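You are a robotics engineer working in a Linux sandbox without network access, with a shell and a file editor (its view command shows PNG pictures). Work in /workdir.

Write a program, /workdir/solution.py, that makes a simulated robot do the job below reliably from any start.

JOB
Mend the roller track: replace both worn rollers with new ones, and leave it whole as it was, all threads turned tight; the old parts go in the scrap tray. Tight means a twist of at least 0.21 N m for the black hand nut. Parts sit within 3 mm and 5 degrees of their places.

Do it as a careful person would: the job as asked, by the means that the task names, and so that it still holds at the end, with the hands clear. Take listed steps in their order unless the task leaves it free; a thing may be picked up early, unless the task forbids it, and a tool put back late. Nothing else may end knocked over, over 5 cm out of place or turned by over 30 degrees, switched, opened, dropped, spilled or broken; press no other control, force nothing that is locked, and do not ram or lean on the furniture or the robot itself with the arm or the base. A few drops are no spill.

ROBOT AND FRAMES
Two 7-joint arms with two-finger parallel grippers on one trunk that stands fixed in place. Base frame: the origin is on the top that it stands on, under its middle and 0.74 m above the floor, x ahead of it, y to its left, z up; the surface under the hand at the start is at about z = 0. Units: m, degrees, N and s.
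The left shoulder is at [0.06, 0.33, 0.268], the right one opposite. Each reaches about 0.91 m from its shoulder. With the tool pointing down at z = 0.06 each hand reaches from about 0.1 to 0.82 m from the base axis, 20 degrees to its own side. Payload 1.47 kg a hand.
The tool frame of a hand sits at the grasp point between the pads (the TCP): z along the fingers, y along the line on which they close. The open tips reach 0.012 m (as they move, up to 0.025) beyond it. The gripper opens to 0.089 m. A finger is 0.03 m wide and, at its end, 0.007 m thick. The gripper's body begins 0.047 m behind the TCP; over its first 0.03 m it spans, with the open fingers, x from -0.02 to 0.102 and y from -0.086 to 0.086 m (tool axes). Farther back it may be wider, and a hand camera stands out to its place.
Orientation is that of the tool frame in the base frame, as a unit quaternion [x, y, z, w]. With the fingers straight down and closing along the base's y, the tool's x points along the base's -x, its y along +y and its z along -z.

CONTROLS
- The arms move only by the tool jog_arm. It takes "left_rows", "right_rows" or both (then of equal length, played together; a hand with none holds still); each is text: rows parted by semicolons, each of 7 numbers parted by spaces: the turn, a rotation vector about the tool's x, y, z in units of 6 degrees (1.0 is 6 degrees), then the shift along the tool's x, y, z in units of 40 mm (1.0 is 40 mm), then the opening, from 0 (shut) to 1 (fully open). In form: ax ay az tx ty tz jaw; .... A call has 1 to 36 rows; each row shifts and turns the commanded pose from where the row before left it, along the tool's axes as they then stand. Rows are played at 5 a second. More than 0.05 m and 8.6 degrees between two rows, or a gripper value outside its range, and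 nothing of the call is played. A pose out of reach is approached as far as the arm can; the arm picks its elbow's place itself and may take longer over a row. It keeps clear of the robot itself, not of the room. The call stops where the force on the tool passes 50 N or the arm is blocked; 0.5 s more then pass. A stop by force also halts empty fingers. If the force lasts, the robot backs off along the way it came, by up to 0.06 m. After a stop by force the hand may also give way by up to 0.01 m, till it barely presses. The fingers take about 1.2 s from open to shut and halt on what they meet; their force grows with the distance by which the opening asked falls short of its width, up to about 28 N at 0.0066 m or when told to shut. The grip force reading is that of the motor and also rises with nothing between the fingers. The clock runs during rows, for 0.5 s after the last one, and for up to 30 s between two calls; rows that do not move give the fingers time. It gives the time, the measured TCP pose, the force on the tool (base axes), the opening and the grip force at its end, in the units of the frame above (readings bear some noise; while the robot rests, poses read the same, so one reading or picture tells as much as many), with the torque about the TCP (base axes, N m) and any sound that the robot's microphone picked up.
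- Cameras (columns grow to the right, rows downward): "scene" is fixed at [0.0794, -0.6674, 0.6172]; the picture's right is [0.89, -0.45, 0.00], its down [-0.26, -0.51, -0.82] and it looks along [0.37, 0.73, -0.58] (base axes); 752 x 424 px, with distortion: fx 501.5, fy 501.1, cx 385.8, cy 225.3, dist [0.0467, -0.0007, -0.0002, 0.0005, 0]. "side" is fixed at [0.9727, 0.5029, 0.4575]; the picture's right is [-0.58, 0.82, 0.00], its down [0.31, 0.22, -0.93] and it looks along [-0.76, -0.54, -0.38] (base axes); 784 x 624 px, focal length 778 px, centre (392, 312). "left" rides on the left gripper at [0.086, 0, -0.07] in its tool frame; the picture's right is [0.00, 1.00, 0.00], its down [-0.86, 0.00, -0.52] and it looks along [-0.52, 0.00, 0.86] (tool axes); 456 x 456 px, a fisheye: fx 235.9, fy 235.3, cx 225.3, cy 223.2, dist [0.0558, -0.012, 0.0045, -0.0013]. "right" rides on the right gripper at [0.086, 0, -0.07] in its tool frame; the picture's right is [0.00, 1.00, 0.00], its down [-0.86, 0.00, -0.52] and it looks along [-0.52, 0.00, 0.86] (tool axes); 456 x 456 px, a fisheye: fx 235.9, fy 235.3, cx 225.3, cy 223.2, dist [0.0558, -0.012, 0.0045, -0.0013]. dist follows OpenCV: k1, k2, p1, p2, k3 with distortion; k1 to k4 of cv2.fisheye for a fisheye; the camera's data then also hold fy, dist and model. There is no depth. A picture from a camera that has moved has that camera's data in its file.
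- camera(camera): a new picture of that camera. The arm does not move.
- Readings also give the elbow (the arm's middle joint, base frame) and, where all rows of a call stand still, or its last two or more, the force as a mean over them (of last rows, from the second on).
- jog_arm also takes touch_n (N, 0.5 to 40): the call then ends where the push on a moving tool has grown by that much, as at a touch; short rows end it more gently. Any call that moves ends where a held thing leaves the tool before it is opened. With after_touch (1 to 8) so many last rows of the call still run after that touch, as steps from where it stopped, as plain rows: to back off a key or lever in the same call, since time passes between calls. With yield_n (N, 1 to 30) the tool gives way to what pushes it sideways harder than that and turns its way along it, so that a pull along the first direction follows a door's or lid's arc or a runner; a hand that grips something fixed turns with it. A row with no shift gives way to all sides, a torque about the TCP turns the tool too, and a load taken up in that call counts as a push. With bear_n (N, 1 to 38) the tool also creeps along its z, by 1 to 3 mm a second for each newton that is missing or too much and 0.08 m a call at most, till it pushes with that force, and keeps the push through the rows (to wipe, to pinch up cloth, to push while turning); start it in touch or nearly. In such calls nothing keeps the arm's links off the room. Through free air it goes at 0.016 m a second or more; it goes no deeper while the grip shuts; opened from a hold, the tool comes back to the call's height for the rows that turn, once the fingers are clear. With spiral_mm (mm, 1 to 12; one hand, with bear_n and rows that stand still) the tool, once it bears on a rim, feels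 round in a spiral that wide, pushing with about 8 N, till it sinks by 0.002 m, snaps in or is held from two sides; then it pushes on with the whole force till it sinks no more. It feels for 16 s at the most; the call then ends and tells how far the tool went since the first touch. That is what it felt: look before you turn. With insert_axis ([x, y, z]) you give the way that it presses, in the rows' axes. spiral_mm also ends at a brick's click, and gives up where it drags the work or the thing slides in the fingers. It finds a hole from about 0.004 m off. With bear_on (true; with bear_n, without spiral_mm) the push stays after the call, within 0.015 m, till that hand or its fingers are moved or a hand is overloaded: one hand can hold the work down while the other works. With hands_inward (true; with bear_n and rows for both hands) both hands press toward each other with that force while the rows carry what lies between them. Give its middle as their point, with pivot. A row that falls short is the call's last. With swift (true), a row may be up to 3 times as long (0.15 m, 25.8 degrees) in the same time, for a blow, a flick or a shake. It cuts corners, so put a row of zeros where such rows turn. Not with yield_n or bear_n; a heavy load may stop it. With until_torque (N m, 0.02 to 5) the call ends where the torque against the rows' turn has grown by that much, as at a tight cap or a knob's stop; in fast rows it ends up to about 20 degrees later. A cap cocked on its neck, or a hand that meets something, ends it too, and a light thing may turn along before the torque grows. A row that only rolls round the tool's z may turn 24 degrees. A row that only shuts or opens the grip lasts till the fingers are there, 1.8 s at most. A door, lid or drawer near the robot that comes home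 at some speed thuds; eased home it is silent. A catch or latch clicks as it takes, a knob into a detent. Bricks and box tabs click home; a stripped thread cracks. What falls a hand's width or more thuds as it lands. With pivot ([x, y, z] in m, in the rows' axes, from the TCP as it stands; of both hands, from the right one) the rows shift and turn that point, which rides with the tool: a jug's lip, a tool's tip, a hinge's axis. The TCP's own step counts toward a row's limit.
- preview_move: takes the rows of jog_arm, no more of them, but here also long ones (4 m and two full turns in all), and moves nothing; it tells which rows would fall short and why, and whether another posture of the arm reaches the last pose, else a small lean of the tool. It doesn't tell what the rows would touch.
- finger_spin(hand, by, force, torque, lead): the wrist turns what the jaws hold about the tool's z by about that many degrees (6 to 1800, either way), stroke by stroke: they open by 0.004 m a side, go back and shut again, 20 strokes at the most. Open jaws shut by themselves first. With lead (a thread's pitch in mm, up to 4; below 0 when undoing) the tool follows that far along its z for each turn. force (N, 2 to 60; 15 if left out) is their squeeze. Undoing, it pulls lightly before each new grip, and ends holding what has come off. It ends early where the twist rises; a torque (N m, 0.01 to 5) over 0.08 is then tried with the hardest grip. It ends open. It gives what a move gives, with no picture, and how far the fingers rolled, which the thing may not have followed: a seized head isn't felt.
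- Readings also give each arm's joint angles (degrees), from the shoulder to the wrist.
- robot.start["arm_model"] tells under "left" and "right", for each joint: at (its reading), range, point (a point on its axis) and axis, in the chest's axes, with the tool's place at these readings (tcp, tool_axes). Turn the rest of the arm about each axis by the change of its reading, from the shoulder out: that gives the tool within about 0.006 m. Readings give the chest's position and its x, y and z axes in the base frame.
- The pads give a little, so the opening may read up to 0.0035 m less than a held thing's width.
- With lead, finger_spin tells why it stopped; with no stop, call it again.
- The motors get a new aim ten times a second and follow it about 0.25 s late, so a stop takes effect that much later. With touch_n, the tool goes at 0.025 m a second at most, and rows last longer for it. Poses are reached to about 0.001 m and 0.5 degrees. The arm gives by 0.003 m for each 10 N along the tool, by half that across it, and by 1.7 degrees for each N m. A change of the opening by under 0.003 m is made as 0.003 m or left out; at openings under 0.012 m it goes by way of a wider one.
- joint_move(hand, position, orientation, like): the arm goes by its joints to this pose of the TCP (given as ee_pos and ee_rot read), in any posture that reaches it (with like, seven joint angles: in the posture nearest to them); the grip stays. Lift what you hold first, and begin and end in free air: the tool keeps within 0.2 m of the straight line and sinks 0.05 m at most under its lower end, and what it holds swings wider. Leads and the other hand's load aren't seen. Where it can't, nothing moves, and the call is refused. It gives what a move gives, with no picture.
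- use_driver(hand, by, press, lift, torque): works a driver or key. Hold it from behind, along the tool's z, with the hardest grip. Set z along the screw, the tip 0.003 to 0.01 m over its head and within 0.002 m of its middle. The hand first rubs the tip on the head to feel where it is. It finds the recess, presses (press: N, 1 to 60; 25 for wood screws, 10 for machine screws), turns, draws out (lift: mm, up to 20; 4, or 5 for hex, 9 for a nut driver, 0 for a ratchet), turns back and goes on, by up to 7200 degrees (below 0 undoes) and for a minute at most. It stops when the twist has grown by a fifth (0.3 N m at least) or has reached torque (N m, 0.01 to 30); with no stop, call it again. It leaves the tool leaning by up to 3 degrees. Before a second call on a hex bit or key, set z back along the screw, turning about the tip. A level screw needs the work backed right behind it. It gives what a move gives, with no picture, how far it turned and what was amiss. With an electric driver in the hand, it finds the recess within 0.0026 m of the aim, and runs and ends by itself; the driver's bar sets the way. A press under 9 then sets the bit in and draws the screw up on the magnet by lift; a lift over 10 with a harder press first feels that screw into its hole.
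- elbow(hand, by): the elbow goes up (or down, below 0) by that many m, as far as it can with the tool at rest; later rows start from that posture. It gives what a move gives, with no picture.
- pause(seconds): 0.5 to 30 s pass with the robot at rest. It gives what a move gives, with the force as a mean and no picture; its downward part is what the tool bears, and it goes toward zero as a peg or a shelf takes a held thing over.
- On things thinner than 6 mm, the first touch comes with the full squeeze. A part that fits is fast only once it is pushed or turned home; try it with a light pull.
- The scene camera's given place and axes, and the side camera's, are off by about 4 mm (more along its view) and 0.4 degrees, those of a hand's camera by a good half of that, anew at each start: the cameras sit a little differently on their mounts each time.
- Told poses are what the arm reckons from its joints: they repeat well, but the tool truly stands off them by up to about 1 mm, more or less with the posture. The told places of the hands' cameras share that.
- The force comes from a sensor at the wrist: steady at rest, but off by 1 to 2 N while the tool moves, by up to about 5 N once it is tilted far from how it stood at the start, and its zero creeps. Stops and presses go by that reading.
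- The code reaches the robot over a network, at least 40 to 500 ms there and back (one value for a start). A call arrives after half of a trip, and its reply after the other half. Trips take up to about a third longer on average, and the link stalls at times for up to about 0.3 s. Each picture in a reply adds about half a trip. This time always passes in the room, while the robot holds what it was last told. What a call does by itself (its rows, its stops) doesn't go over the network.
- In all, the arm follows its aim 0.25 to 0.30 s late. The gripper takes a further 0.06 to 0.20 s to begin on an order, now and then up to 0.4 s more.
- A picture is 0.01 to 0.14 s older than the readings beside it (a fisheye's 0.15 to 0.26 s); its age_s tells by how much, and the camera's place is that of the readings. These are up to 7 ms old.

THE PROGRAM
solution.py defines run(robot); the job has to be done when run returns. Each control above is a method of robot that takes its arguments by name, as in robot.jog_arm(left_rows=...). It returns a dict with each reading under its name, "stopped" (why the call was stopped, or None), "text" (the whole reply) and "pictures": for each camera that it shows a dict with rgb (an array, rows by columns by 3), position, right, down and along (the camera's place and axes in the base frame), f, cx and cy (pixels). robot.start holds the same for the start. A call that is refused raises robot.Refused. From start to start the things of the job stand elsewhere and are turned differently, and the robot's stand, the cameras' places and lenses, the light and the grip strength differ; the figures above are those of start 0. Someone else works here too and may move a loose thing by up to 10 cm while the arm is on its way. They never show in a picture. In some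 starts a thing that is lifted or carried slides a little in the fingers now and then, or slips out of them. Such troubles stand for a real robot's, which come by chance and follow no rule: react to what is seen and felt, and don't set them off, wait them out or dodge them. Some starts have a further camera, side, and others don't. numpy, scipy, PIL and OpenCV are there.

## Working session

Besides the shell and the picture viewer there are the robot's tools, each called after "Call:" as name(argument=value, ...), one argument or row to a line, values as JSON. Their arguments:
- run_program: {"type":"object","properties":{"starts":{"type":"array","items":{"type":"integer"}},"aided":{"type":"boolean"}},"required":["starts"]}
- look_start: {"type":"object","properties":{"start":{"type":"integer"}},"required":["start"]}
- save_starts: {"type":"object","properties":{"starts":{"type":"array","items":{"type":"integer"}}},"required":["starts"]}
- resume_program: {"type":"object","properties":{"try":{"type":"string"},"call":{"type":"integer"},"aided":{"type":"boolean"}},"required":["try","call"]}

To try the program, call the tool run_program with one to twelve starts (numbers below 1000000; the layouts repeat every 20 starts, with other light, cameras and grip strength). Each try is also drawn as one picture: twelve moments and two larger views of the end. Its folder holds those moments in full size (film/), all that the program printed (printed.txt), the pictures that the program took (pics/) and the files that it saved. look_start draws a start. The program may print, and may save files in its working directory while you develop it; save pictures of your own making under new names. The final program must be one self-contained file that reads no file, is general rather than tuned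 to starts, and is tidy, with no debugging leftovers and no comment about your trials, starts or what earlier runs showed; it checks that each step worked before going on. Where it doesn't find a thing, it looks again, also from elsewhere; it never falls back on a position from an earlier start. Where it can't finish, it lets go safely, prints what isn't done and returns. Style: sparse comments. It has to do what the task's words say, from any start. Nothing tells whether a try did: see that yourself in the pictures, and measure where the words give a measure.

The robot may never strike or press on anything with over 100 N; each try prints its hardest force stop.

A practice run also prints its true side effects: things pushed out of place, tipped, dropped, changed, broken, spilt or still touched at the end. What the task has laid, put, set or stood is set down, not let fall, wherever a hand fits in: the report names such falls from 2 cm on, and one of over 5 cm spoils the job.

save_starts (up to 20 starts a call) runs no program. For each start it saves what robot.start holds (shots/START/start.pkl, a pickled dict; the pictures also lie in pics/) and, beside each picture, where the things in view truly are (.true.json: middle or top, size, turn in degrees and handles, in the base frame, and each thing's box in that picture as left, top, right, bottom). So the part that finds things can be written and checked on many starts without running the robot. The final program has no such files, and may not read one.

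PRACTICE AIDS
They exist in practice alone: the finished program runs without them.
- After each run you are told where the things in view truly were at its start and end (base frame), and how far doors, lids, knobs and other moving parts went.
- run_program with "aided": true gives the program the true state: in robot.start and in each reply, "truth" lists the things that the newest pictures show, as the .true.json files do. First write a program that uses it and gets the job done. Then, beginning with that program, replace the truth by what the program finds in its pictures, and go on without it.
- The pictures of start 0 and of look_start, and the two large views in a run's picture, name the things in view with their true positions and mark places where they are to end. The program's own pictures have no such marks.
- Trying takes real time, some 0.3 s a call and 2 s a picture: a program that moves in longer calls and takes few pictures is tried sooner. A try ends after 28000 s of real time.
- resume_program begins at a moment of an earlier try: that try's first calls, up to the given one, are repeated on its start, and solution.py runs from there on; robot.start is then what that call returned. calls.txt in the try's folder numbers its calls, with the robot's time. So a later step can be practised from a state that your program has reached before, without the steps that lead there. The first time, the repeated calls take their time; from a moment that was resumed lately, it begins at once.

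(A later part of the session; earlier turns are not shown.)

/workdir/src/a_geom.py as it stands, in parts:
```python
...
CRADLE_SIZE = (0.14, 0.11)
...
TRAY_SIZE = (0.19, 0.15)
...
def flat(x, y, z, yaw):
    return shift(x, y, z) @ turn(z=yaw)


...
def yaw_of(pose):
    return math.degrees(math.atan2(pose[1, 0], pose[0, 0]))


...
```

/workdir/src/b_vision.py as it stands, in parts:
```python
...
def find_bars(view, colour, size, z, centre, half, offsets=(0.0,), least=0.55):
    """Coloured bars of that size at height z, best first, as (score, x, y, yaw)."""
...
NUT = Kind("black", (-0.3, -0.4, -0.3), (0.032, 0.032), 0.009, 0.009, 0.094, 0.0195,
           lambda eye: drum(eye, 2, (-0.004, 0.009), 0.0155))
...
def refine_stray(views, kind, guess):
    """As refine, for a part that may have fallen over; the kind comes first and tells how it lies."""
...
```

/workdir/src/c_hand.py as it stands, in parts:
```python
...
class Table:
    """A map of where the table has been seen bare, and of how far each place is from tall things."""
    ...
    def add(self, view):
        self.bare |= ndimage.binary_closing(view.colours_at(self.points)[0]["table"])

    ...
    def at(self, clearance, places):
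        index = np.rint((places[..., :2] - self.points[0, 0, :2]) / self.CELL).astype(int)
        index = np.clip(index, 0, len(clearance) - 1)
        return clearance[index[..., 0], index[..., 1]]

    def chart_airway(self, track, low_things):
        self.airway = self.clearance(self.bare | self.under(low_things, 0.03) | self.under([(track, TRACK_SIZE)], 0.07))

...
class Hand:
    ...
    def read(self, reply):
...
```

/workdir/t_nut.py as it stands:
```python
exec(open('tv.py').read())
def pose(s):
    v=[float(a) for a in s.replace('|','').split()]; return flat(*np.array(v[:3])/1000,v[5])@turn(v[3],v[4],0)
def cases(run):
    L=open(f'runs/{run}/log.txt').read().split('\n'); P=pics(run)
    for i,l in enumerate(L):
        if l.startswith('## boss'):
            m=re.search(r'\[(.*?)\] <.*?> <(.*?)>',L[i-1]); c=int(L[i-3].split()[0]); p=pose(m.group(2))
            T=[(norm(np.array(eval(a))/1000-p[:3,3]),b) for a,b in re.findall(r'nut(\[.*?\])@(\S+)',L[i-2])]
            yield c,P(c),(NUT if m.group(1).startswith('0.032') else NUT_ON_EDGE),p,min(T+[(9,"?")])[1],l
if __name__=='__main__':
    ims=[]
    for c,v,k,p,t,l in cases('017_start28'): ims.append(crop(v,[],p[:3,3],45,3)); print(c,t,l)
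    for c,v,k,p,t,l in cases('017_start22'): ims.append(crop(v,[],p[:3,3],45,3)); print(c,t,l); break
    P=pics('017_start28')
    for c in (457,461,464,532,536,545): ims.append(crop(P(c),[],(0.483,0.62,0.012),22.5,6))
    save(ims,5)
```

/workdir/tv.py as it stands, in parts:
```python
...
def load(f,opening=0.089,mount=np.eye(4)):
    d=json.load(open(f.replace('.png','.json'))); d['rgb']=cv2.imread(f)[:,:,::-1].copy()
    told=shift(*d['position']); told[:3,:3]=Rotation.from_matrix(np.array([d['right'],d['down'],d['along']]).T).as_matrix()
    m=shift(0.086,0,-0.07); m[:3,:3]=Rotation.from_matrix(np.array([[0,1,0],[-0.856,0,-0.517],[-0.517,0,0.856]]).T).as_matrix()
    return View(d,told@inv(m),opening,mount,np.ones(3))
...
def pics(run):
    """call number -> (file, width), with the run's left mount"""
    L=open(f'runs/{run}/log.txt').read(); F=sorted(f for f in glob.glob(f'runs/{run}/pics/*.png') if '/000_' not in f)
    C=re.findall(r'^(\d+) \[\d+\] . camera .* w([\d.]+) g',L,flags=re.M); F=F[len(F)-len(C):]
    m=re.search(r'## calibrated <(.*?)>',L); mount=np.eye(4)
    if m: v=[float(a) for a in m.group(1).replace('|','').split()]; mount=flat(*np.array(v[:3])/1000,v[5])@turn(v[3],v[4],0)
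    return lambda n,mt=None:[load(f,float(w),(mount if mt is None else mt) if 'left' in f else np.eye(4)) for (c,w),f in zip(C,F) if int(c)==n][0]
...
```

```bash
cd /workdir; cat src/c_hand.py; cat src/z_dev.py; cat build.py; cat hook_102.py
```

```text
# ---------------------------------------------------------------- free room on the table

class Table:
    """A map of where the table has been seen bare, and of how far each place is from tall things."""

    CELL = 0.005

    def __init__(self):
        self.points = grid((0.4, 0.1), 0.8, self.CELL, 0.0)
        self.bare = np.zeros(self.points.shape[:2], bool)
        self.airway = np.ones(self.bare.shape)

    def add(self, view):
        self.bare |= ndimage.binary_closing(view.colours_at(self.points)[0]["table"])

    def under(self, things, margin=0.0):
        """The cells under things, given as (pose, size)."""
        covered = np.zeros_like(self.bare)
        for pose, size in things:
            local = np.abs(apply(inv(flat(*pose[:3, 3], yaw_of(pose))), self.points))
            covered |= (local[..., 0] < size[0] / 2 + margin) & (local[..., 1] < size[1] / 2 + margin)
        return covered

    def clearance(self, free):
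        return ndimage.distance_transform_edt(np.pad(free, 1))[1:-1, 1:-1] * self.CELL

    def at(self, clearance, places):
        index = np.rint((places[..., :2] - self.points[0, 0, :2]) / self.CELL).astype(int)
        index = np.clip(index, 0, len(clearance) - 1)
        return clearance[index[..., 0], index[..., 1]]

    def chart_airway(self, track, low_things):
        self.airway = self.clearance(self.bare | self.under(low_things, 0.03) | self.under([(track, TRACK_SIZE)], 0.07))

    def spot(self, hand, size, start, track, low_things, wrist=(0, 0, 0)):
        """A pose, best near start, with room for a part of that size and for a hand that leans out to wrist."""
        gripper = np.vstack([GRIPPER, np.linspace((0, 0, 0), wrist, 4)])
        room = self.clearance(self.bare & ~self.under(low_things + [(track, TRACK_SIZE)]))
        low = self.bare | self.under(low_things, 0.03)
        headroom = self.clearance(low & ~self.under([(track, TRACK_SIZE)], -0.015))
        places = self.points[::3, ::3].reshape(-1, 3)
        reach, trunk = norm(places - hand.base[:3, 3], axis=1), hand.trunk_gap(places)
        usable = (reach > 0.26) & (reach < 0.63) & (places[:, 0] > 0.1) & (trunk > 0.15)
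        places, reach, trunk = places[usable], reach[usable], trunk[usable]
        options = []
        for heading in range(-120, 121, 10):
            def least(clearance, points):
                return self.at(clearance, places[:, None] + apply(turn(z=heading), points)).min(1)
            beside = np.minimum(least(room, spine(size)) - size[1] / 2 - 0.015, least(room, FINGERS) - 0.03)
            above = np.minimum(least(headroom, gripper) - 0.062, least(headroom, spine(size)) - 0.02)
            cost = (0.6 * norm(places[:, :2] - start[:2, 3], axis=1) + 0.0005 * abs(heading - yaw_of(start))
                    - 6 * np.minimum(beside, 0.035) - 4 * np.minimum(above, 0.09)
                    + 4 * np.maximum(0, np.abs(reach - 0.45) - 0.12) + 4 * np.maximum(0, 0.24 - trunk))
            fits = np.minimum(beside, above) > 0
            options += [(c, *place[:2], heading) for c, place in zip(cost[fits], places[fits])]
        for _, x, y, heading in sorted(options):
            pose = flat(x, y, 0, heading)
            if abs(hand.wrist(pose)) < 115 and hand.strain(pose @ shift(*wrist)) < 0.8:
                return pose
        raise Trouble("there is no room on the table to lay a part down")


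# ---------------------------------------------------------------- arms

class Hand:
    """An arm. Its pose is that of the TCP, with z up the fingers and x toward the camera's side."""

    def __init__(self, robot, side, table):
        self.robot, self.side, self.table = robot, side, table
        self.sign = 1 if side == "left" else -1
        self.base = shift(0.06, 0.33 * self.sign)
        self.mount, self.gains = np.eye(4), np.ones(3)
        self.read(robot.start)
        self.aim, self.jaw, self.load, self.cramped = self.pose, FULL_OPENING, None, False

    def read(self, reply):
        tool = shift(*reply[f"{self.side}_ee_pos"])
        tool[:3, :3] = Rotation.from_quat(reply[f"{self.side}_ee_rot"]).as_matrix()
        self.pose = tool @ FINGERS_DOWN
        self.z = tool[2, 3]
        self.width = reply[f"{self.side}_gripper_width"]
        self.roll = self.sign * reply[f"{self.side}_joint angles"][6]
        self.stopped = reply.get("stopped") or ""
        return reply

    def azimuth(self, pose):
        x, y = pose[:2, 3] - self.base[:2, 3]
        return math.degrees(math.atan2(y, x))

    def wrist(self, pose):
        return wrap(yaw_of(pose) - self.azimuth(pose))

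    def trunk_gap(self, places):
        """How far from the trunk the arm passes when it reaches to these places."""
        base = self.base[:2, 3]
        out = places[..., :2] - base
        share = np.clip(-(out @ base) / ((out**2).sum(-1) + 1e-9), 0, 1)
        return norm(base + share[..., None] * out, axis=-1)

    def strain(self, pose):
        """Above 1 where the place is too near or too far for this arm."""
        return max(abs(apart(pose, self.base) - 0.45) / 0.25, 0.115 / self.trunk_gap(pose[:3, 3]))

    def ceiling(self, pose):
        return np.interp(apart(pose, self.base), (0.6, 0.69), (HIGH_Z, CARRY_Z))

    def path(self, start, end, step, swing=None):
        """Evenly spaced poses along a straight line, bent round the arm's own base."""
        if swing is None:
            swing = wrap(yaw_of(end) - yaw_of(start))
        places = np.linspace(start[:3, 3], end[:3, 3], 200)
        out = places[:, :2] - self.base[:2, 3]
        reach = norm(out, axis=1, keepdims=True)
        berth = min(reach[0, 0], reach[-1, 0], 0.28 if self.load and self.load.kind in RAILS else 0.25)
        places[:, :2] += out * np.maximum(0, berth / reach - 1)
        run = np.r_[0, np.cumsum(norm(np.diff(places, axis=0), axis=1) + 1e-9)]
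        lean, tilt = lean_of(start), lean_of(end) - lean_of(start)
        length = run[-1] * (1.3 if apart(start, end) > 0.1 else 1.0)
        count = max(1, math.ceil(length / step), math.ceil((abs(swing) + norm(tilt)) / 7.5))
        return [flat(*[np.interp(t * run[-1], run, axis) for axis in places.T], yaw_of(start) + swing * t)
                @ turn(*(lean + tilt * t)) for t in np.arange(1, count + 1) / count]

    def jog(self, poses, **options):
        for first in range(0, len(poses), 36):
            rows = []
            for pose in poses[first:first + 36]:
                step = as_six(FINGERS_DOWN @ inv(self.aim) @ pose @ FINGERS_DOWN)
                rows.append(" ".join(f"{v:.5f}" for v in (*step[3:] / 6, *step[:3] / 0.04, self.jaw / FULL_OPENING)))
                self.aim = pose
            self.read(self.robot.jog_arm(**{f"{self.side}_rows": ";".join(rows)}, **options))
            miss = as_six(inv(self.aim) @ self.pose)
            if self.stopped or "bear_n" in options or norm(miss[:3]) > 0.002 or norm(miss[3:]) > 1.2:
                self.aim = self.pose
            else:
                self.aim = self.aim @ nudge(miss * 0.3)
            if self.load and (self.width < self.load.kind.size[1] - 0.006 or "left the tool" in self.stopped):
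                part, self.load = self.load, None
                part.pose, part.astray = flat(*self.pose[:2, 3], part.pose[2, 3], yaw_of(self.pose)), True
                raise Trouble(f"the {part.name} has slipped out of the fingers")
            if self.stopped:
                return

    def move(self, target, step=0.045, swing=None):
        """Go to a pose in free air."""
        for _ in range(3):
            self.jog(self.path(self.aim, target, step, swing))
            if self.stopped:
                raise Trouble(f"the {self.side} arm was stopped: {self.stopped}")
            miss = as_six(inv(target) @ self.pose)
            if norm(miss[:3]) < 0.003 and norm(miss[3:]) < 1.5:
                return
            swing = None
        self.cramped = True
        raise Trouble(f"the {self.side} arm does not reach {target[:3, 3].round(3)}")

    def settle(self, target):
        """Go to a pose as exactly as the readings allow."""
        for _ in range(4):
            self.move(target, step=0.01)
            miss = as_six(inv(target) @ self.pose)
            if norm(miss[:2]) < 0.0005 and abs(miss[5]) < 0.3:
                return

    def rise(self, z, step=0.03):
        if self.z < z - 0.002:
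            self.move(at_height(self.aim, z), step)

    def travel(self, target):
        """Up, across and down, with the wrist turning within its range; high where tall things are near."""
        if apart(self.pose, target) > 0.025 or abs(wrap(yaw_of(target) - yaw_of(self.pose))) > 15:
            wrist = self.roll + wrap(self.wrist(self.aim) - self.roll)
            swing = self.wrist(target) - wrist + wrap(self.azimuth(target) - self.azimuth(self.aim))
            bulk = np.vstack([GRIPPER, apply(self.load.grip, spine(self.load.kind.size))]) if self.load else GRIPPER
            swept = np.array([apply(pose, bulk) for pose in self.path(self.aim, target, 0.03, swing)])
            low = max(self.z, target[2, 3]) < 0.28 and self.table.at(self.table.airway, swept).min() > 0.025
            height = CARRY_Z if low else HIGH_Z
            self.rise(min(height, self.ceiling(self.pose)))
            self.move(at_height(target, max(min(height, self.ceiling(target)), target[2, 3])), swing=swing)
        if abs(self.z - target[2, 3]) > 0.002 or apart(self.pose, target) > 0.002:
            self.move(target)

    def rest(self):
        aside = flat(0.3, 0.62 * self.sign, HIGH_Z, 40 * self.sign)
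        if norm(aside[:3, 3] - self.pose[:3, 3]) > 0.02:
            self.travel(aside)

    def lower(self, target, step=0.002, touch=3.0):
        """Go down to a pose; tells whether something was touched on the way."""
        self.jog(self.path(self.aim, target, step), touch_n=touch)
        return bool(self.stopped)

    def grip(self, opening):
        self.jaw = opening
        self.jog([self.aim])

    def release(self):
        self.load = None
        self.grip(min(FULL_OPENING, self.width + 0.012))

    def lift_elbow(self):
        """The arm reaches best with its elbow on top; a cramped arm gets there by its joints."""
        try:
            if self.cramped:
                self.cramped = False
                self.rest()
                tool = self.pose @ FINGERS_DOWN
                like = [-self.sign * self.azimuth(self.pose), -30, 0, 130, 0, 70, self.sign * self.wrist(self.pose)]
                self.read(self.robot.joint_move(hand=self.side, position=tool[:3, 3].tolist(), like=like,
                                                orientation=Rotation.from_matrix(tool[:3, :3]).as_quat().tolist()))
            self.read(self.robot.elbow(hand=self.side, by=0.3))
        except self.robot.Refused as refusal:
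            print(f"The {self.side} elbow stays where it is: {refusal}")
        self.aim = self.pose

    def spin(self, degrees, **options):
        reply = self.read(self.robot.finger_spin(hand=self.side, by=degrees, force=15, **options))
        self.aim = self.pose
        self.jaw = 0.0 if reply[f"{self.side}_gripper_force"] > 5 else self.width

    def view(self, reply):
        view = View(reply["pictures"][self.side], self.pose @ FINGERS_DOWN, self.width, self.mount, self.gains)
        self.gains = view.gains
        return view

    def look(self):
        self.read(self.robot.pause(seconds=0.5))
        return self.view(self.robot.camera(camera=self.side))


# ================= development only
import pickle, io, base64, traceback, time
np.set_printoptions(suppress=True, linewidth=250, precision=2)
LOG = open('log.txt', 'w', buffering=1)
def fmt(a):
    if isinstance(a, np.ndarray) and a.shape == (4, 4):
        s = as_six(turn(z=-yaw_of(a)) @ a); return '<%.1f %.1f %.1f | %.1f %.1f %.1f>' % (*(a[:3, 3] * 1000), s[3], s[4], yaw_of(a))
    if isinstance(a, (float, np.floating)): return '%.3f' % a
    if isinstance(a, (list, tuple)): return '[' + ' '.join(fmt(b) for b in a) + ']'
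    return str(a)
def note(*a): print('##', *[fmt(b) for b in a], file=LOG)
class Spy:
    def __init__(s, robot, n=0):
        s.r, s.start, s.Refused, s.n = robot, robot.start, robot.Refused, n
    def __getattr__(s, name):
        def call(**k):
            s.n += 1
            try: o = getattr(s.r, name)(**k)
            except s.r.Refused as e:
                print(s.n, name, 'REFUSED', e, file=LOG); raise
            if name == 'pause': s.last = o; return o
            reply = o
            if name == 'camera': o = {**s.last, **o}
            h = k.get('hand') or k.get('camera') or ('left' if 'left_rows' in k else 'right')
            if h not in ('left', 'right'): h = 'left'
            T = shift(*o[h + '_ee_pos']); T[:3, :3] = Rotation.from_quat(o[h + '_ee_rot']).as_matrix()
            kk = {a: (b.count(';') + 1 if a.endswith('rows') else b) for a, b in k.items() if a not in ('hand', 'camera')}
            x = [l for l in o['text'].split('\n') if not l.startswith(('left', 'right', 'chest', 'time_s', 'stopped'))]
            st = (o['stopped'] or '').replace('the force on the tool changed by as much as was asked', 'TOUCH')
            print(f"{s.n} [{o['time_s']:.0f}] {h[0]} {name[:6]} {','.join(f'{a[-7:]}={b}' for a, b in kk.items())} {fmt(T @ FINGERS_DOWN)} F{o[h + '_force']} M{o[h + '_moment']} w{o[h + '_gripper_width']} g{o[h + '_gripper_force']:.0f} q{np.round(o[h + '_joint angles']).astype(int)[[1, 3, 6]]} {st} {x if x and name != 'camera' else ''}", file=LOG)
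            if name == 'camera' and 'truth' in o:
                print('   TRUE', ' '.join(f"{t['name'].split()[-1] if 'worn' not in t['name'] else 'worn'}{[round(c * 1000) for c in t['centre']]}@{t['yaw']:.0f}/{t['tilt']}" for t in o['truth'] if 'centre' in t), file=LOG)
            return reply
        return call
class P(pickle.Pickler):
    def persistent_id(s, o):
        if isinstance(o, Spy): return 'robot'
        for n, v in globals().items():
            if v is o and (isinstance(v, Kind) or n in ('Job', 'Hand', 'Part', 'Table', 'View')): return n
def _loader(spy):
    class U(pickle.Unpickler):
        def persistent_load(s, n): return spy if n == 'robot' else globals()[n]
    return U
def _dump(job):
    pack = lambda o: (type(o).__name__, dict(o.__dict__))
    objs = {}
    def enc(v):
        if isinstance(v, Spy): return ('@robot',)
        if isinstance(v, Kind): return ('@kind', [n for n, g in globals().items() if g is v][0])
        if type(v).__name__ in ('Job', 'Hand', 'Part', 'Table', 'View'):
            if id(v) not in objs:
                objs[id(v)] = None
                objs[id(v)] = (type(v).__name__, {a: enc(b) for a, b in v.__dict__.items() if not (a == 'points' and isinstance(v, Table))})
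            return ('@obj', id(v))
        if hasattr(v, '__self__') and hasattr(v, '__func__'): return ('@meth', enc(v.__self__), v.__name__)
        if isinstance(v, list): return [enc(a) for a in v]
        if isinstance(v, tuple): return tuple(enc(a) for a in v)
        if isinstance(v, dict): return {a: enc(b) for a, b in v.items()}
        return v
    return enc(job), objs
def _load(data, spy):
    root, objs = data
    made = {i: (Table() if c == 'Table' else object.__new__(globals()[c])) for i, (c, _) in objs.items()}
    def dec(v):
        if isinstance(v, tuple) and v and isinstance(v[0], str) and v[0][:1] == '@':
            return spy if v[0] == '@robot' else globals()[v[1]] if v[0] == '@kind' else made[v[1]] if v[0] == '@obj' else getattr(dec(v[1]), v[2])
        if isinstance(v, list): return [dec(a) for a in v]
        if isinstance(v, tuple): return tuple(dec(a) for a in v)
        if isinstance(v, dict): return {a: dec(b) for a, b in v.items()}
        return v
    for i, (_, d) in objs.items(): made[i].__dict__.update(dec(d))
    return dec(root)
import zlib
RESUME = None
STOP_AT = None
def hook(job): pass
#OPTIONS
_Job, _run = Job, run
class Steps(list):
    def __getitem__(s, i):
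        if i == 0 and s.job is not None:
            step = list.__getitem__(s, 0)
            note('STEP', step[0], 'at call', s.job.robot.n, 'cpu', time.process_time())
            open(f'ck_{s.job.robot.n}.pkl', 'wb').write(zlib.compress(pickle.dumps(_dump(s.job))))
            if STOP_AT and STOP_AT in step[0]: raise SystemExit
        return list.__getitem__(s, i)
def run(robot):
    spy = Spy(robot, RESUME[0] if RESUME else 0)
    job = _load(pickle.loads(zlib.decompress(base64.b64decode(RESUME[1]))), spy) if RESUME else _Job(spy)
    job.steps = Steps(job.steps); job.steps.job = job
    init = Job.__init__
    Job.__new__ = lambda c, *a: job if a else object.__new__(c)
    Job.__init__ = lambda s, r: None
    try:
        hook(job)
        _run(spy)
    except SystemExit: pass
    except Exception:
        traceback.print_exc(file=LOG); print(traceback.format_exc()[-600:])
    note('END', [s[0] for s in job.steps][:1])
"""build.py [final] [resume RUN CALL] [stop TEXT] [hook FILE]"""
import sys,glob,base64,re
a=sys.argv[1:]
src=''.join(open(f).read() for f in sorted(glob.glob('src/[a-y]_*.py')))
if 'final' in a:
    src=re.sub(r'^ *note\(.*\)\n','',src,flags=re.M)
else:
    opt=''
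    if 'resume' in a:
        r,c=a[a.index('resume')+1:a.index('resume')+3]
        opt+=f"RESUME = ({c}, {base64.b64encode(open(f'runs/{r}/ck_{c}.pkl','rb').read())!r})\n"
    if 'stop' in a: opt+=f"STOP_AT = {a[a.index('stop')+1]!r}\n"
    if 'hook' in a: opt+=open(a[a.index('hook')+1]).read()
    src+=open('src/z_dev.py').read().replace('#OPTIONS',opt)
compile(src,'solution.py','exec'); open('solution.py','w').write(src); print(len(src.split('\n')),'lines')
STOP_AT = 'tighten the far'
def hook(job):
    for h in (job.left, job.right):
        h.read(job.robot.start); h.aim = h.pose; h.stopped = ''
    job.left.jaw = job.left.width
    n = job.nuts[0]; n.pose = flat(0.36, 0.22, 0.009, 0); n.astray = True
```

View /workdir/runs/032_start127/film.png

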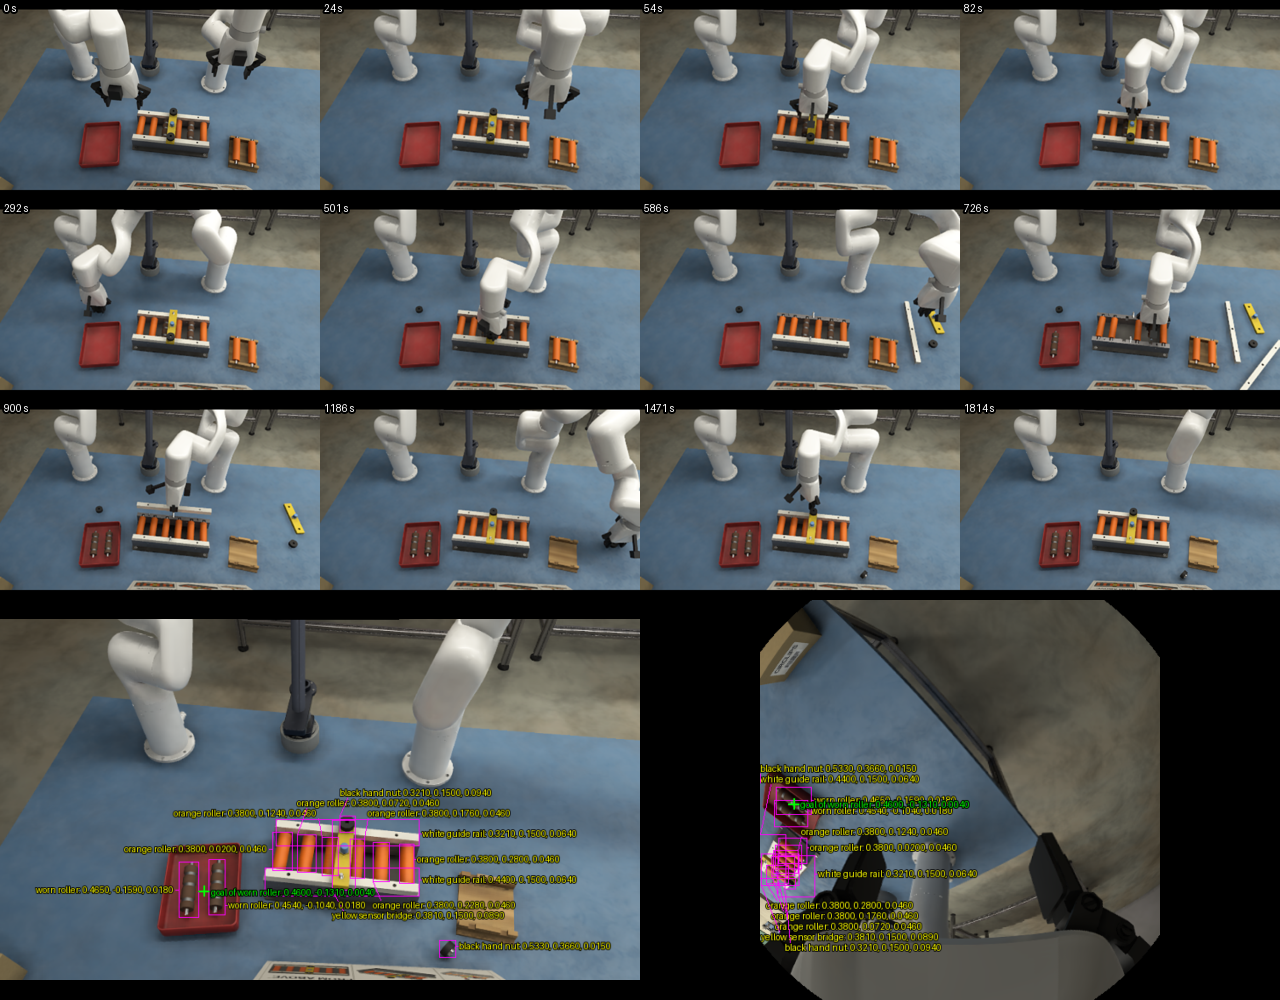

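```bash
cd /workdir; grep -n "" runs/032_start127/calls.txt | sed -n '380,450p' | cut -c1-170; wc -l runs/032_start127/calls.txt
```

```text
380:380 1297.7 s pause
381:381 1298.0 s camera
382:382 1306.9 s jog_arm
383:383 1308.3 s pause
384:384 1308.6 s camera
385:385 1315.6 s elbow
386:386 1319.2 s jog_arm
387:387 1320.7 s jog_arm
388:388 1322.0 s pause
389:389 1322.4 s camera
390:390 1333.3 s jog_arm
391:391 1337.2 s jog_arm
392:392 1338.5 s pause
393:393 1338.8 s camera
394:394 1348.4 s jog_arm
395:395 1350.3 s jog_arm
396:396 1355.8 s jog_arm
397:397 1357.1 s pause
398:398 1357.5 s camera
399:399 1361.0 s jog_arm
400:400 1364.7 s jog_arm
401:401 1366.0 s pause
402:402 1366.3 s camera
403:403 1379.0 s jog_arm
404:404 1380.4 s pause
405:405 1380.9 s camera
406:406 1397.0 s jog_arm
407:407 1398.3 s pause
408:408 1398.7 s camera
409:409 1409.4 s jog_arm
410:410 1410.7 s pause
411:411 1411.0 s camera
412:412 1421.7 s elbow
413:413 1426.3 s jog_arm
414:414 1427.8 s jog_arm
415:415 1429.1 s pause
416:416 1429.5 s camera
417:417 1441.7 s jog_arm
418:418 1442.8 s jog_arm
419:419 1444.1 s pause
420:420 1444.4 s camera
421:421 1448.0 s jog_arm
422:422 1451.5 s jog_arm
423:423 1452.8 s pause
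424:424 1453.1 s camera
425:425 1464.6 s jog_arm
426:426 1466.6 s jog_arm
427:427 1471.0 s jog_arm
428:428 1472.1 s jog_arm
429:429 1473.4 s pause
430:430 1473.8 s camera
431:431 1477.0 s jog_arm
432:432 1478.9 s jog_arm
433:433 1480.2 s pause
434:434 1480.5 s camera
435:435 1489.5 s jog_arm
436:436 1491.4 s jog_arm
437:437 1496.1 s jog_arm
438:438 1497.4 s pause
439:439 1497.7 s camera
440:440 1501.6 s jog_arm
441:441 1504.9 s jog_arm
442:442 1506.2 s pause
443:443 1506.5 s camera
444:444 1521.0 s jog_arm
445:445 1522.3 s pause
446:446 1522.7 s camera
447:447 1537.8 s jog_arm
448:448 1539.1 s pause
449:449 1539.4 s camera
450:450 1552.9 s jog_arm
520 runs/032_start127/calls.txt
```

```bash
cd /workdir; ls runs/032_start127/pics | grep png | tail -45 | tr '\n' ' '; echo; sed -n '360,381p' runs/032_start127/calls.txt; cat runs/032_start127/pics/401_left.json | head -60; cat mont.py; cat t_nut4.py | head -60
```

```text
352_left.png 371_left.png 376_left.png 387_left.png 391_left.png 397_left.png 401_left.png 405_left.png 408_left.png 413_left.png 417_left.png 420_left.png 426_left.png 430_left.png 435_left.png 439_left.png 442_left.png 446_left.png 449_left.png 454_left.png 458_left.png 462_left.png 469_left.png 473_left.png 478_left.png 482_left.png 485_left.png 488_left.png 492_left.png 497_left.png 501_left.png 507_left.png 511_left.png 514_left.png 518_left.png 524_left.png 528_left.png 531_left.png 536_left.png 541_left.png 547_left.png 551_left.png 555_left.png 559_left.png 562_left.png 
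360 1235.2 s jog_arm
361 1236.5 s pause
362 1237.0 s camera
363 1240.2 s jog_arm
364 1241.6 s jog_arm
365 1242.9 s pause
366 1243.3 s camera
367 1253.6 s jog_arm
368 1254.9 s pause
369 1255.2 s camera
370 1266.7 s jog_arm
371 1268.0 s pause
372 1268.3 s camera
373 1283.8 s jog_arm
374 1286.6 s jog_arm
375 1288.1 s jog_arm
376 1289.5 s pause
377 1289.8 s camera
378 1293.3 s jog_arm
379 1296.4 s jog_arm
380 1297.7 s pause
381 1298.0 s camera
{"position": [0.3877, 0.1258, 0.4103], "right": [-0.5288, -0.8488, -0.0009], "down": [-0.7262, 0.4519, 0.5181], "along": [-0.4393, 0.2746, -0.8553], "f": 235.9, "cx": 225.3, "cy": 223.2, "fy": 235.3, "dist": [0.0558, -0.012, 0.0045, -0.0013], "model": "fisheye", "age_s": 0.194}import sys
from PIL import Image, ImageDraw
def mont(files,out,cols=3,scale=1.0,crop=None):
    ims=[]
    for f in files:
        im=Image.open(f).convert('RGB')
        if crop: im=im.crop(crop)
        im=im.resize((int(im.size[0]*scale),int(im.size[1]*scale)),Image.LANCZOS)
        ImageDraw.Draw(im).text((3,3),'/'.join(f.split('/')[-3:]).replace('/pics',''),fill=(0,255,0)); ims.append(im)
    w,h=max(i.size[0] for i in ims),max(i.size[1] for i in ims)
    cols=min(cols,len(ims)); rows=(len(ims)+cols-1)//cols
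    M=Image.new('RGB',(w*cols,h*rows))
    for k,im in enumerate(ims): M.paste(im,((k%cols)*w,(k//cols)*h))
    M.save(out)
if __name__=='__main__':
    out,cols,scale=sys.argv[1],int(sys.argv[2]),float(sys.argv[3]); fs=sys.argv[4:]; crop=None
    if ',' in fs[0]: crop=tuple(map(int,fs[0].split(','))); fs=fs[1:]
    mont(fs,out,cols,scale,crop)
exec(open('t_nut.py').read().split("if __name__")[0])
P=pics('017_start28'); ims=[]
for c in (457,461,532,536,545):
    v=P(c); ims.append(crop(v,[],(0.483,0.62,0.012),30,4))
for c in (457,461,532,536,545):
    v=P(c); m=colour_masks(v.rgb); v.rgb=(m['black'][...,None]*np.array([255,0,0])+m['table'][...,None]*np.array([0,0,255])).astype(np.float32); ims.append(crop(v,[],(0.483,0.62,0.012),30,4))
save(ims,5)
```

```bash
cd /workdir; P=runs/032_start127/pics; python3 mont.py my/m127.png 4 0.8 $P/371_left.png $P/376_left.png $P/387_left.png $P/391_left.png $P/397_left.png $P/401_left.png $P/405_left.png $P/408_left.png $P/413_left.png $P/417_left.png $P/420_left.png $P/426_left.png; cat t_nut.py
```

```text
exec(open('tv.py').read())
def pose(s):
    v=[float(a) for a in s.replace('|','').split()]; return flat(*np.array(v[:3])/1000,v[5])@turn(v[3],v[4],0)
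def cases(run):
    L=open(f'runs/{run}/log.txt').read().split('\n'); P=pics(run)
    for i,l in enumerate(L):
        if l.startswith('## boss'):
            m=re.search(r'\[(.*?)\] <.*?> <(.*?)>',L[i-1]); c=int(L[i-3].split()[0]); p=pose(m.group(2))
            T=[(norm(np.array(eval(a))/1000-p[:3,3]),b) for a,b in re.findall(r'nut(\[.*?\])@(\S+)',L[i-2])]
            yield c,P(c),(NUT if m.group(1).startswith('0.032') else NUT_ON_EDGE),p,min(T+[(9,"?")])[1],l
if __name__=='__main__':
    ims=[]
    for c,v,k,p,t,l in cases('017_start28'): ims.append(crop(v,[],p[:3,3],45,3)); print(c,t,l)
    for c,v,k,p,t,l in cases('017_start22'): ims.append(crop(v,[],p[:3,3],45,3)); print(c,t,l); break
    P=pics('017_start28')
    for c in (457,461,464,532,536,545): ims.append(crop(P(c),[],(0.483,0.62,0.012),22.5,6))
    save(ims,5)
```

View /workdir/my/m127.png

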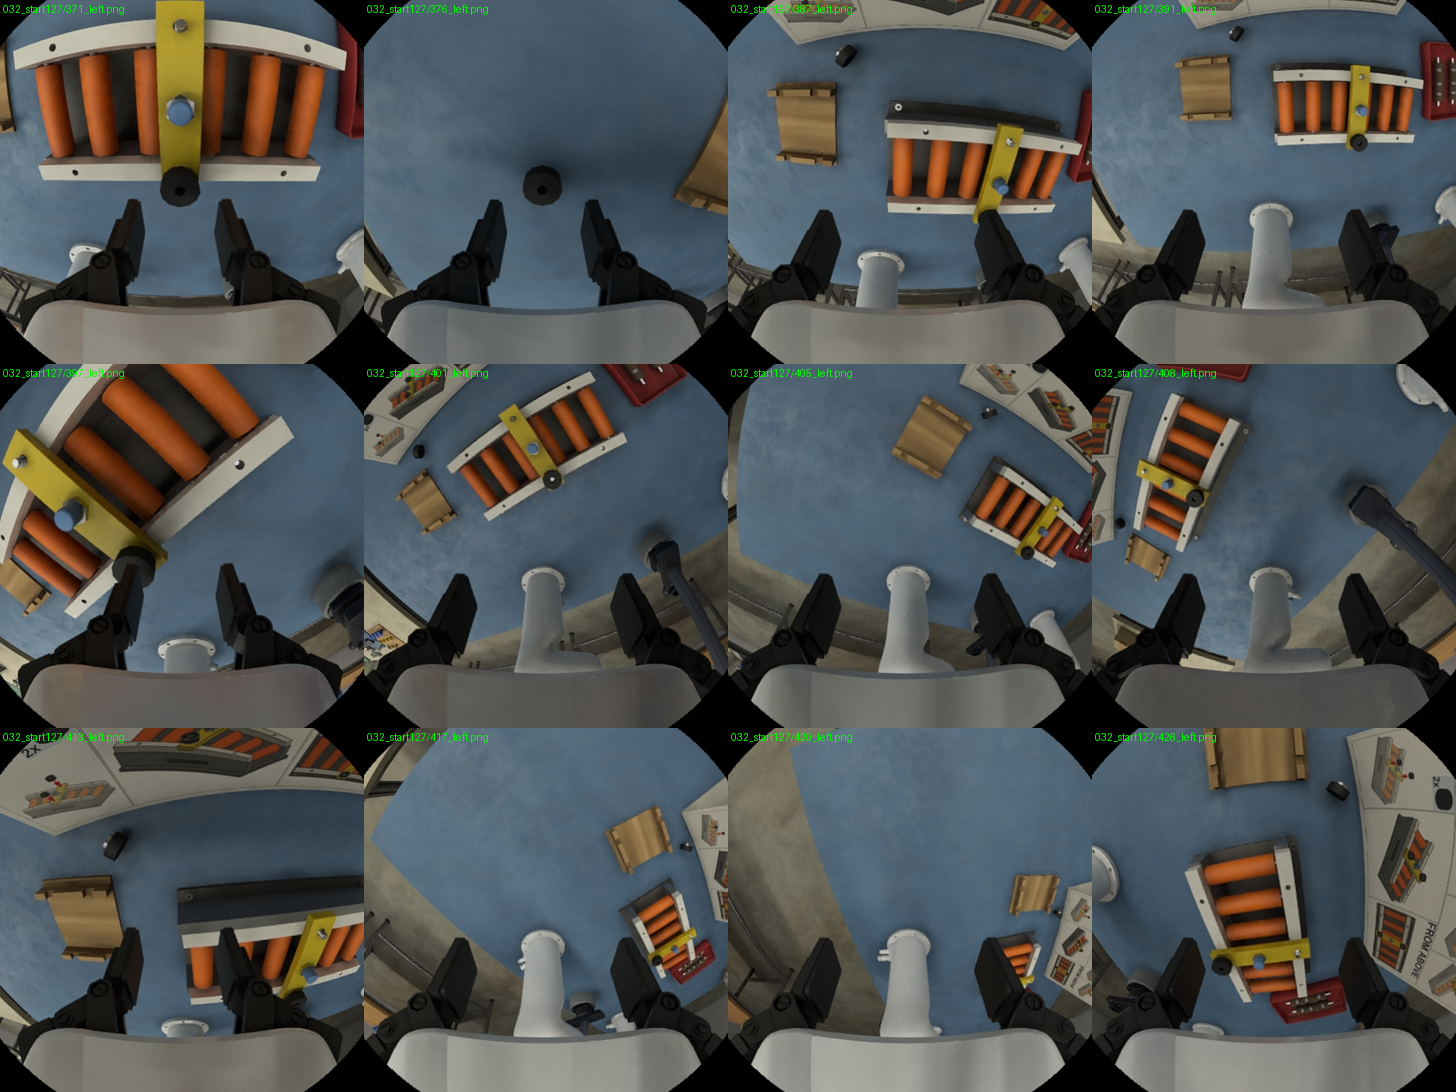

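```bash
cd /workdir; cat tv.py; cat > t127.py <<'E'
exec(open('tv.py').read())
P=pics('032_start127')
import glob
cs=sorted(int(f.split('/')[-1][:3]) for f in glob.glob('runs/032_start127/pics/*_left.png'))
T=Table()
for c in [c for c in cs if c<=40]:
    try: T.add(P(c))
    except Exception as e: print(c,e)
track=flat(0.380,0.150,0,0)
T.chart_airway(track,[(flat(0.46,-0.131,0,0),TRAY_SIZE),(flat(0.43,0.43,0,0),CRADLE_SIZE)])
print('airway at nut',T.at(T.airway,np.array([0.533,0.366,0])))
for c in (387,391,401,405,413,426):
    v=P(c)
    for z in (0.01,):
        bars=find_bars(v,'black',NUT.size,z+NUT.top,(0.45,0.3),0.31,least=0.3)
        for s,x,y,yaw in bars[:8]:
            k,p,sup=refine_stray([v],NUT,flat(x,y,z,0))
            if norm(np.array([x,y])-(0.533,0.366))<0.04: print(c,round(s,2),k.size,p[:3,3].round(3),round(yaw_of(p)),round(sup,2),'airway',T.at(T.airway,p[:3,3]))
E
python3 t127.py
```

```text
import sys,json,time,pickle
exec(open('src/a_geom.py').read()+open('src/b_vision.py').read())
np.set_printoptions(suppress=True,linewidth=200,precision=2)
def load(f,opening=0.089,mount=np.eye(4)):
    d=json.load(open(f.replace('.png','.json'))); d['rgb']=cv2.imread(f)[:,:,::-1].copy()
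    told=shift(*d['position']); told[:3,:3]=Rotation.from_matrix(np.array([d['right'],d['down'],d['along']]).T).as_matrix()
    m=shift(0.086,0,-0.07); m[:3,:3]=Rotation.from_matrix(np.array([[0,1,0],[-0.856,0,-0.517],[-0.517,0,0.856]]).T).as_matrix()
    return View(d,told@inv(m),opening,mount,np.ones(3))
def mm(T): s=as_six(T); return np.r_[s[:3]*1000,s[3:]]
def draw(v,items,scale=2,hide=True):
    im=cv2.resize(np.clip(v.rgb,0,255).astype(np.uint8),None,fx=scale,fy=scale,interpolation=cv2.INTER_CUBIC)
    for kind,T in items:
        o=apply(T,kind.outline(apply(inv(T),v.camera[:3,3]))[:,:3])
        for p,s in zip(v.project(o),v.sees(o)):
            cv2.circle(im,tuple(int(round(((a+0.5)*scale-0.5)*16)) for a in p),16,(0,255,0) if s else (255,0,255),-1,cv2.LINE_AA,4)
    return im
def save(ims,cols,f='my/a.png'):
    while len(ims)%cols: ims=ims+[ims[0]*0]
    cv2.imwrite(f,np.vstack([np.hstack(ims[i:i+cols]) for i in range(0,len(ims),cols)])[:,:,::-1])
import re,glob
def pics(run):
    """call number -> (file, width), with the run's left mount"""
    L=open(f'runs/{run}/log.txt').read(); F=sorted(f for f in glob.glob(f'runs/{run}/pics/*.png') if '/000_' not in f)
    C=re.findall(r'^(\d+) \[\d+\] . camera .* w([\d.]+) g',L,flags=re.M); F=F[len(F)-len(C):]
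    m=re.search(r'## calibrated <(.*?)>',L); mount=np.eye(4)
    if m: v=[float(a) for a in m.group(1).replace('|','').split()]; mount=flat(*np.array(v[:3])/1000,v[5])@turn(v[3],v[4],0)
    return lambda n,mt=None:[load(f,float(w),(mount if mt is None else mt) if 'left' in f else np.eye(4)) for (c,w),f in zip(C,F) if int(c)==n][0]
def crop(v,items,centre,half=70,scale=4):
    im=draw(v,items,scale); u,w=(v.project(np.array(centre))*scale).astype(int); h=int(half*scale)
    im=np.pad(im,((h,h),(h,h),(0,0))); return im[w:w+2*h,u:u+2*h]Traceback (most recent call last):
  File "/workdir/t127.py", line 2, in <module>
    P=pics('032_start127')
  File "<string>", line 23, in pics
FileNotFoundError: [Errno 2] No such file or directory: 'runs/032_start127/log.txt'
```

```bash
cd /workdir; cat > t127.py <<'E'
exec(open('tv.py').read()+'\n'+open('src/c_hand.py').read())
P=lambda c: load(f'runs/032_start127/pics/{c:03d}_left.png')
cs=sorted(int(f.split('/')[-1][:3]) for f in glob.glob('runs/032_start127/pics/*_left.png'))
T=Table()
for c in [c for c in cs if c<=45]:
    T.add(P(c))
track=flat(0.380,0.150,0,0)
T.chart_airway(track,[(flat(0.46,-0.131,0,0),TRAY_SIZE),(flat(0.43,0.43,0,0),CRADLE_SIZE)])
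print('airway at nut',T.at(T.airway,np.array([0.533,0.366,0])))
for c in (387,391,401,405,413,426):
    v=P(c)
    for z in (0.01,):
        bars=find_bars(v,'black',NUT.size,z+NUT.top,(0.45,0.3),0.31,least=0.3)
        for i,(s,x,y,yaw) in enumerate(bars):
            if norm(np.array([x,y])-(0.533,0.366))<0.04:
                k,p,sup=refine_stray([v],NUT,flat(x,y,z,0))
                print(c,'rank',i,round(s,2),k.size,p[:3,3].round(3),round(yaw_of(p)),round(sup,2),'airway',T.at(T.airway,p[:3,3]))
E
python3 t127.py
```

```text
airway at nut 0.035
387 rank 0 0.76 (0.013, 0.032) [0.53 0.37 0.01] 53 1.0 airway 0.035
391 rank 1 0.64 (0.013, 0.032) [0.54 0.36 0.01] 54 0.95 airway 0.035
401 rank 0 0.91 (0.013, 0.032) [0.54 0.37 0.01] 54 1.0 airway 0.035
405 rank 4 0.6 (0.013, 0.032) [0.53 0.36 0.01] 45 0.8 airway 0.035
413 rank 1 0.65 (0.013, 0.032) [0.53 0.36 0.02] 52 0.83 airway 0.035
426 rank 2 0.67 (0.013, 0.032) [0.53 0.37 0.01] 53 0.93 airway 0.035
```

```bash
cd /workdir; ls shots | tr '\n' ' '; python3 - <<'E'
import json,glob
f=sorted(glob.glob('shots/7/pics/*.true.json')+glob.glob('shots/7/*.true.json'));print(f)
for g in f[:4]:
    d=json.load(open(g)); 
    for t in (d if isinstance(d,list) else d.get('things',d)):
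        print(g[-22:],{k:v for k,v in t.items() if k!='box'} if 'roller' not in t['name'] else '',) if 'roller' not in t['name'] else None
E
python3 mont.py my/m.png 2 1.0 runs/032_start127/pics/000_scene.png runs/032_start127/pics/000_side.png
```

```text
0 1 10 11 12 13 14 15 16 17 18 19 2 3 4 5 6 7 8 9 ['shots/7/pics/000_left.true.json', 'shots/7/pics/000_right.true.json', 'shots/7/pics/000_scene.true.json', 'shots/7/pics/000_side.true.json']
ics/000_left.true.json {'name': 'white guide rail', 'centre': [0.321, 0.15, 0.064], 'size': [0.3, 0.018, 0.018], 'yaw': -90.0, 'tilt': 0, 'foot_top_z': [0.055, 0.073]}
ics/000_left.true.json {'name': 'white guide rail', 'centre': [0.439, 0.15, 0.064], 'size': [0.3, 0.018, 0.018], 'yaw': -90.0, 'tilt': 0, 'foot_top_z': [0.055, 0.073]}
ics/000_left.true.json {'name': 'yellow sensor bridge', 'centre': [0.38, 0.15, 0.089], 'size': [0.032, 0.156, 0.032], 'yaw': -90.0, 'tilt': 0, 'foot_top_z': [0.073, 0.105]}
ics/000_left.true.json {'name': 'black hand nut', 'centre': [0.321, 0.15, 0.094], 'size': [0.032, 0.032, 0.018], 'yaw': -90.0, 'tilt': 0, 'foot_top_z': [0.085, 0.103]}
ics/000_left.true.json {'name': 'black hand nut', 'centre': [0.439, 0.15, 0.094], 'size': [0.032, 0.032, 0.018], 'yaw': -90.0, 'tilt': 0, 'foot_top_z': [0.085, 0.103]}
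ics/000_left.true.json {'name': 'scrap', 'top': [0.46, -0.131, 0.004], 'size': [0.144, 0.184], 'yaw': -80.0}
ics/000_left.true.json {'name': 'scrap tray', 'centre': [0.46, -0.131, 0.018], 'size': [0.15, 0.19, 0.035], 'yaw': -80.0, 'tilt': 0, 'foot_top_z': [0.0, 0.035]}
cs/000_right.true.json {'name': 'white guide rail', 'centre': [0.321, 0.15, 0.064], 'size': [0.3, 0.018, 0.018], 'yaw': -90.0, 'tilt': 0, 'foot_top_z': [0.055, 0.073]}
cs/000_right.true.json {'name': 'white guide rail', 'centre': [0.439, 0.15, 0.064], 'size': [0.3, 0.018, 0.018], 'yaw': -90.0, 'tilt': 0, 'foot_top_z': [0.055, 0.073]}
cs/000_right.true.json {'name': 'yellow sensor bridge', 'centre': [0.38, 0.15, 0.089], 'size': [0.032, 0.156, 0.032], 'yaw': -90.0, 'tilt': 0, 'foot_top_z': [0.073, 0.105]}
cs/000_right.true.json {'name': 'black hand nut', 'centre': [0.321, 0.15, 0.094], 'size': [0.032, 0.032, 0.018], 'yaw': -90.0, 'tilt': 0, 'foot_top_z': [0.085, 0.103]}
cs/000_right.true.json {'name': 'black hand nut', 'centre': [0.439, 0.15, 0.094], 'size': [0.032, 0.032, 0.018], 'yaw': -90.0, 'tilt': 0, 'foot_top_z': [0.085, 0.103]}
cs/000_right.true.json {'name': 'scrap', 'top': [0.46, -0.131, 0.004], 'size': [0.144, 0.184], 'yaw': -80.0}
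cs/000_right.true.json {'name': 'scrap tray', 'centre': [0.46, -0.131, 0.018], 'size': [0.15, 0.19, 0.035], 'yaw': -80.0, 'tilt': 0, 'foot_top_z': [0.0, 0.035]}
cs/000_scene.true.json {'name': 'white guide rail', 'centre': [0.321, 0.15, 0.064], 'size': [0.3, 0.018, 0.018], 'yaw': -90.0, 'tilt': 0, 'foot_top_z': [0.055, 0.073]}
cs/000_scene.true.json {'name': 'white guide rail', 'centre': [0.439, 0.15, 0.064], 'size': [0.3, 0.018, 0.018], 'yaw': -90.0, 'tilt': 0, 'foot_top_z': [0.055, 0.073]}
cs/000_scene.true.json {'name': 'yellow sensor bridge', 'centre': [0.38, 0.15, 0.089], 'size': [0.032, 0.156, 0.032], 'yaw': -90.0, 'tilt': 0, 'foot_top_z': [0.073, 0.105]}
cs/000_scene.true.json {'name': 'black hand nut', 'centre': [0.321, 0.15, 0.094], 'size': [0.032, 0.032, 0.018], 'yaw': -90.0, 'tilt': 0, 'foot_top_z': [0.085, 0.103]}
cs/000_scene.true.json {'name': 'black hand nut', 'centre': [0.439, 0.15, 0.094], 'size': [0.032, 0.032, 0.018], 'yaw': -90.0, 'tilt': 0, 'foot_top_z': [0.085, 0.103]}
cs/000_scene.true.json {'name': 'scrap', 'top': [0.46, -0.131, 0.004], 'size': [0.144, 0.184], 'yaw': -80.0}
cs/000_scene.true.json {'name': 'scrap tray', 'centre': [0.46, -0.131, 0.018], 'size': [0.15, 0.19, 0.035], 'yaw': -80.0, 'tilt': 0, 'foot_top_z': [0.0, 0.035]}
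ics/000_side.true.json {'name': 'white guide rail', 'centre': [0.321, 0.15, 0.064], 'size': [0.3, 0.018, 0.018], 'yaw': -90.0, 'tilt': 0, 'foot_top_z': [0.055, 0.073]}
ics/000_side.true.json {'name': 'white guide rail', 'centre': [0.439, 0.15, 0.064], 'size': [0.3, 0.018, 0.018], 'yaw': -90.0, 'tilt': 0, 'foot_top_z': [0.055, 0.073]}
ics/000_side.true.json {'name': 'yellow sensor bridge', 'centre': [0.38, 0.15, 0.089], 'size': [0.032, 0.156, 0.032], 'yaw': -90.0, 'tilt': 0, 'foot_top_z': [0.073, 0.105]}
ics/000_side.true.json {'name': 'black hand nut', 'centre': [0.321, 0.15, 0.094], 'size': [0.032, 0.032, 0.018], 'yaw': -90.0, 'tilt': 0, 'foot_top_z': [0.085, 0.103]}
ics/000_side.true.json {'name': 'black hand nut', 'centre': [0.439, 0.15, 0.094], 'size': [0.032, 0.032, 0.018], 'yaw': -90.0, 'tilt': 0, 'foot_top_z': [0.085, 0.103]}
ics/000_side.true.json {'name': 'scrap', 'top': [0.46, -0.131, 0.004], 'size': [0.144, 0.184], 'yaw': -80.0}
ics/000_side.true.json {'name': 'scrap tray', 'centre': [0.46, -0.131, 0.018], 'size': [0.15, 0.19, 0.035], 'yaw': -80.0, 'tilt': 0, 'foot_top_z': [0.0, 0.035]}
```

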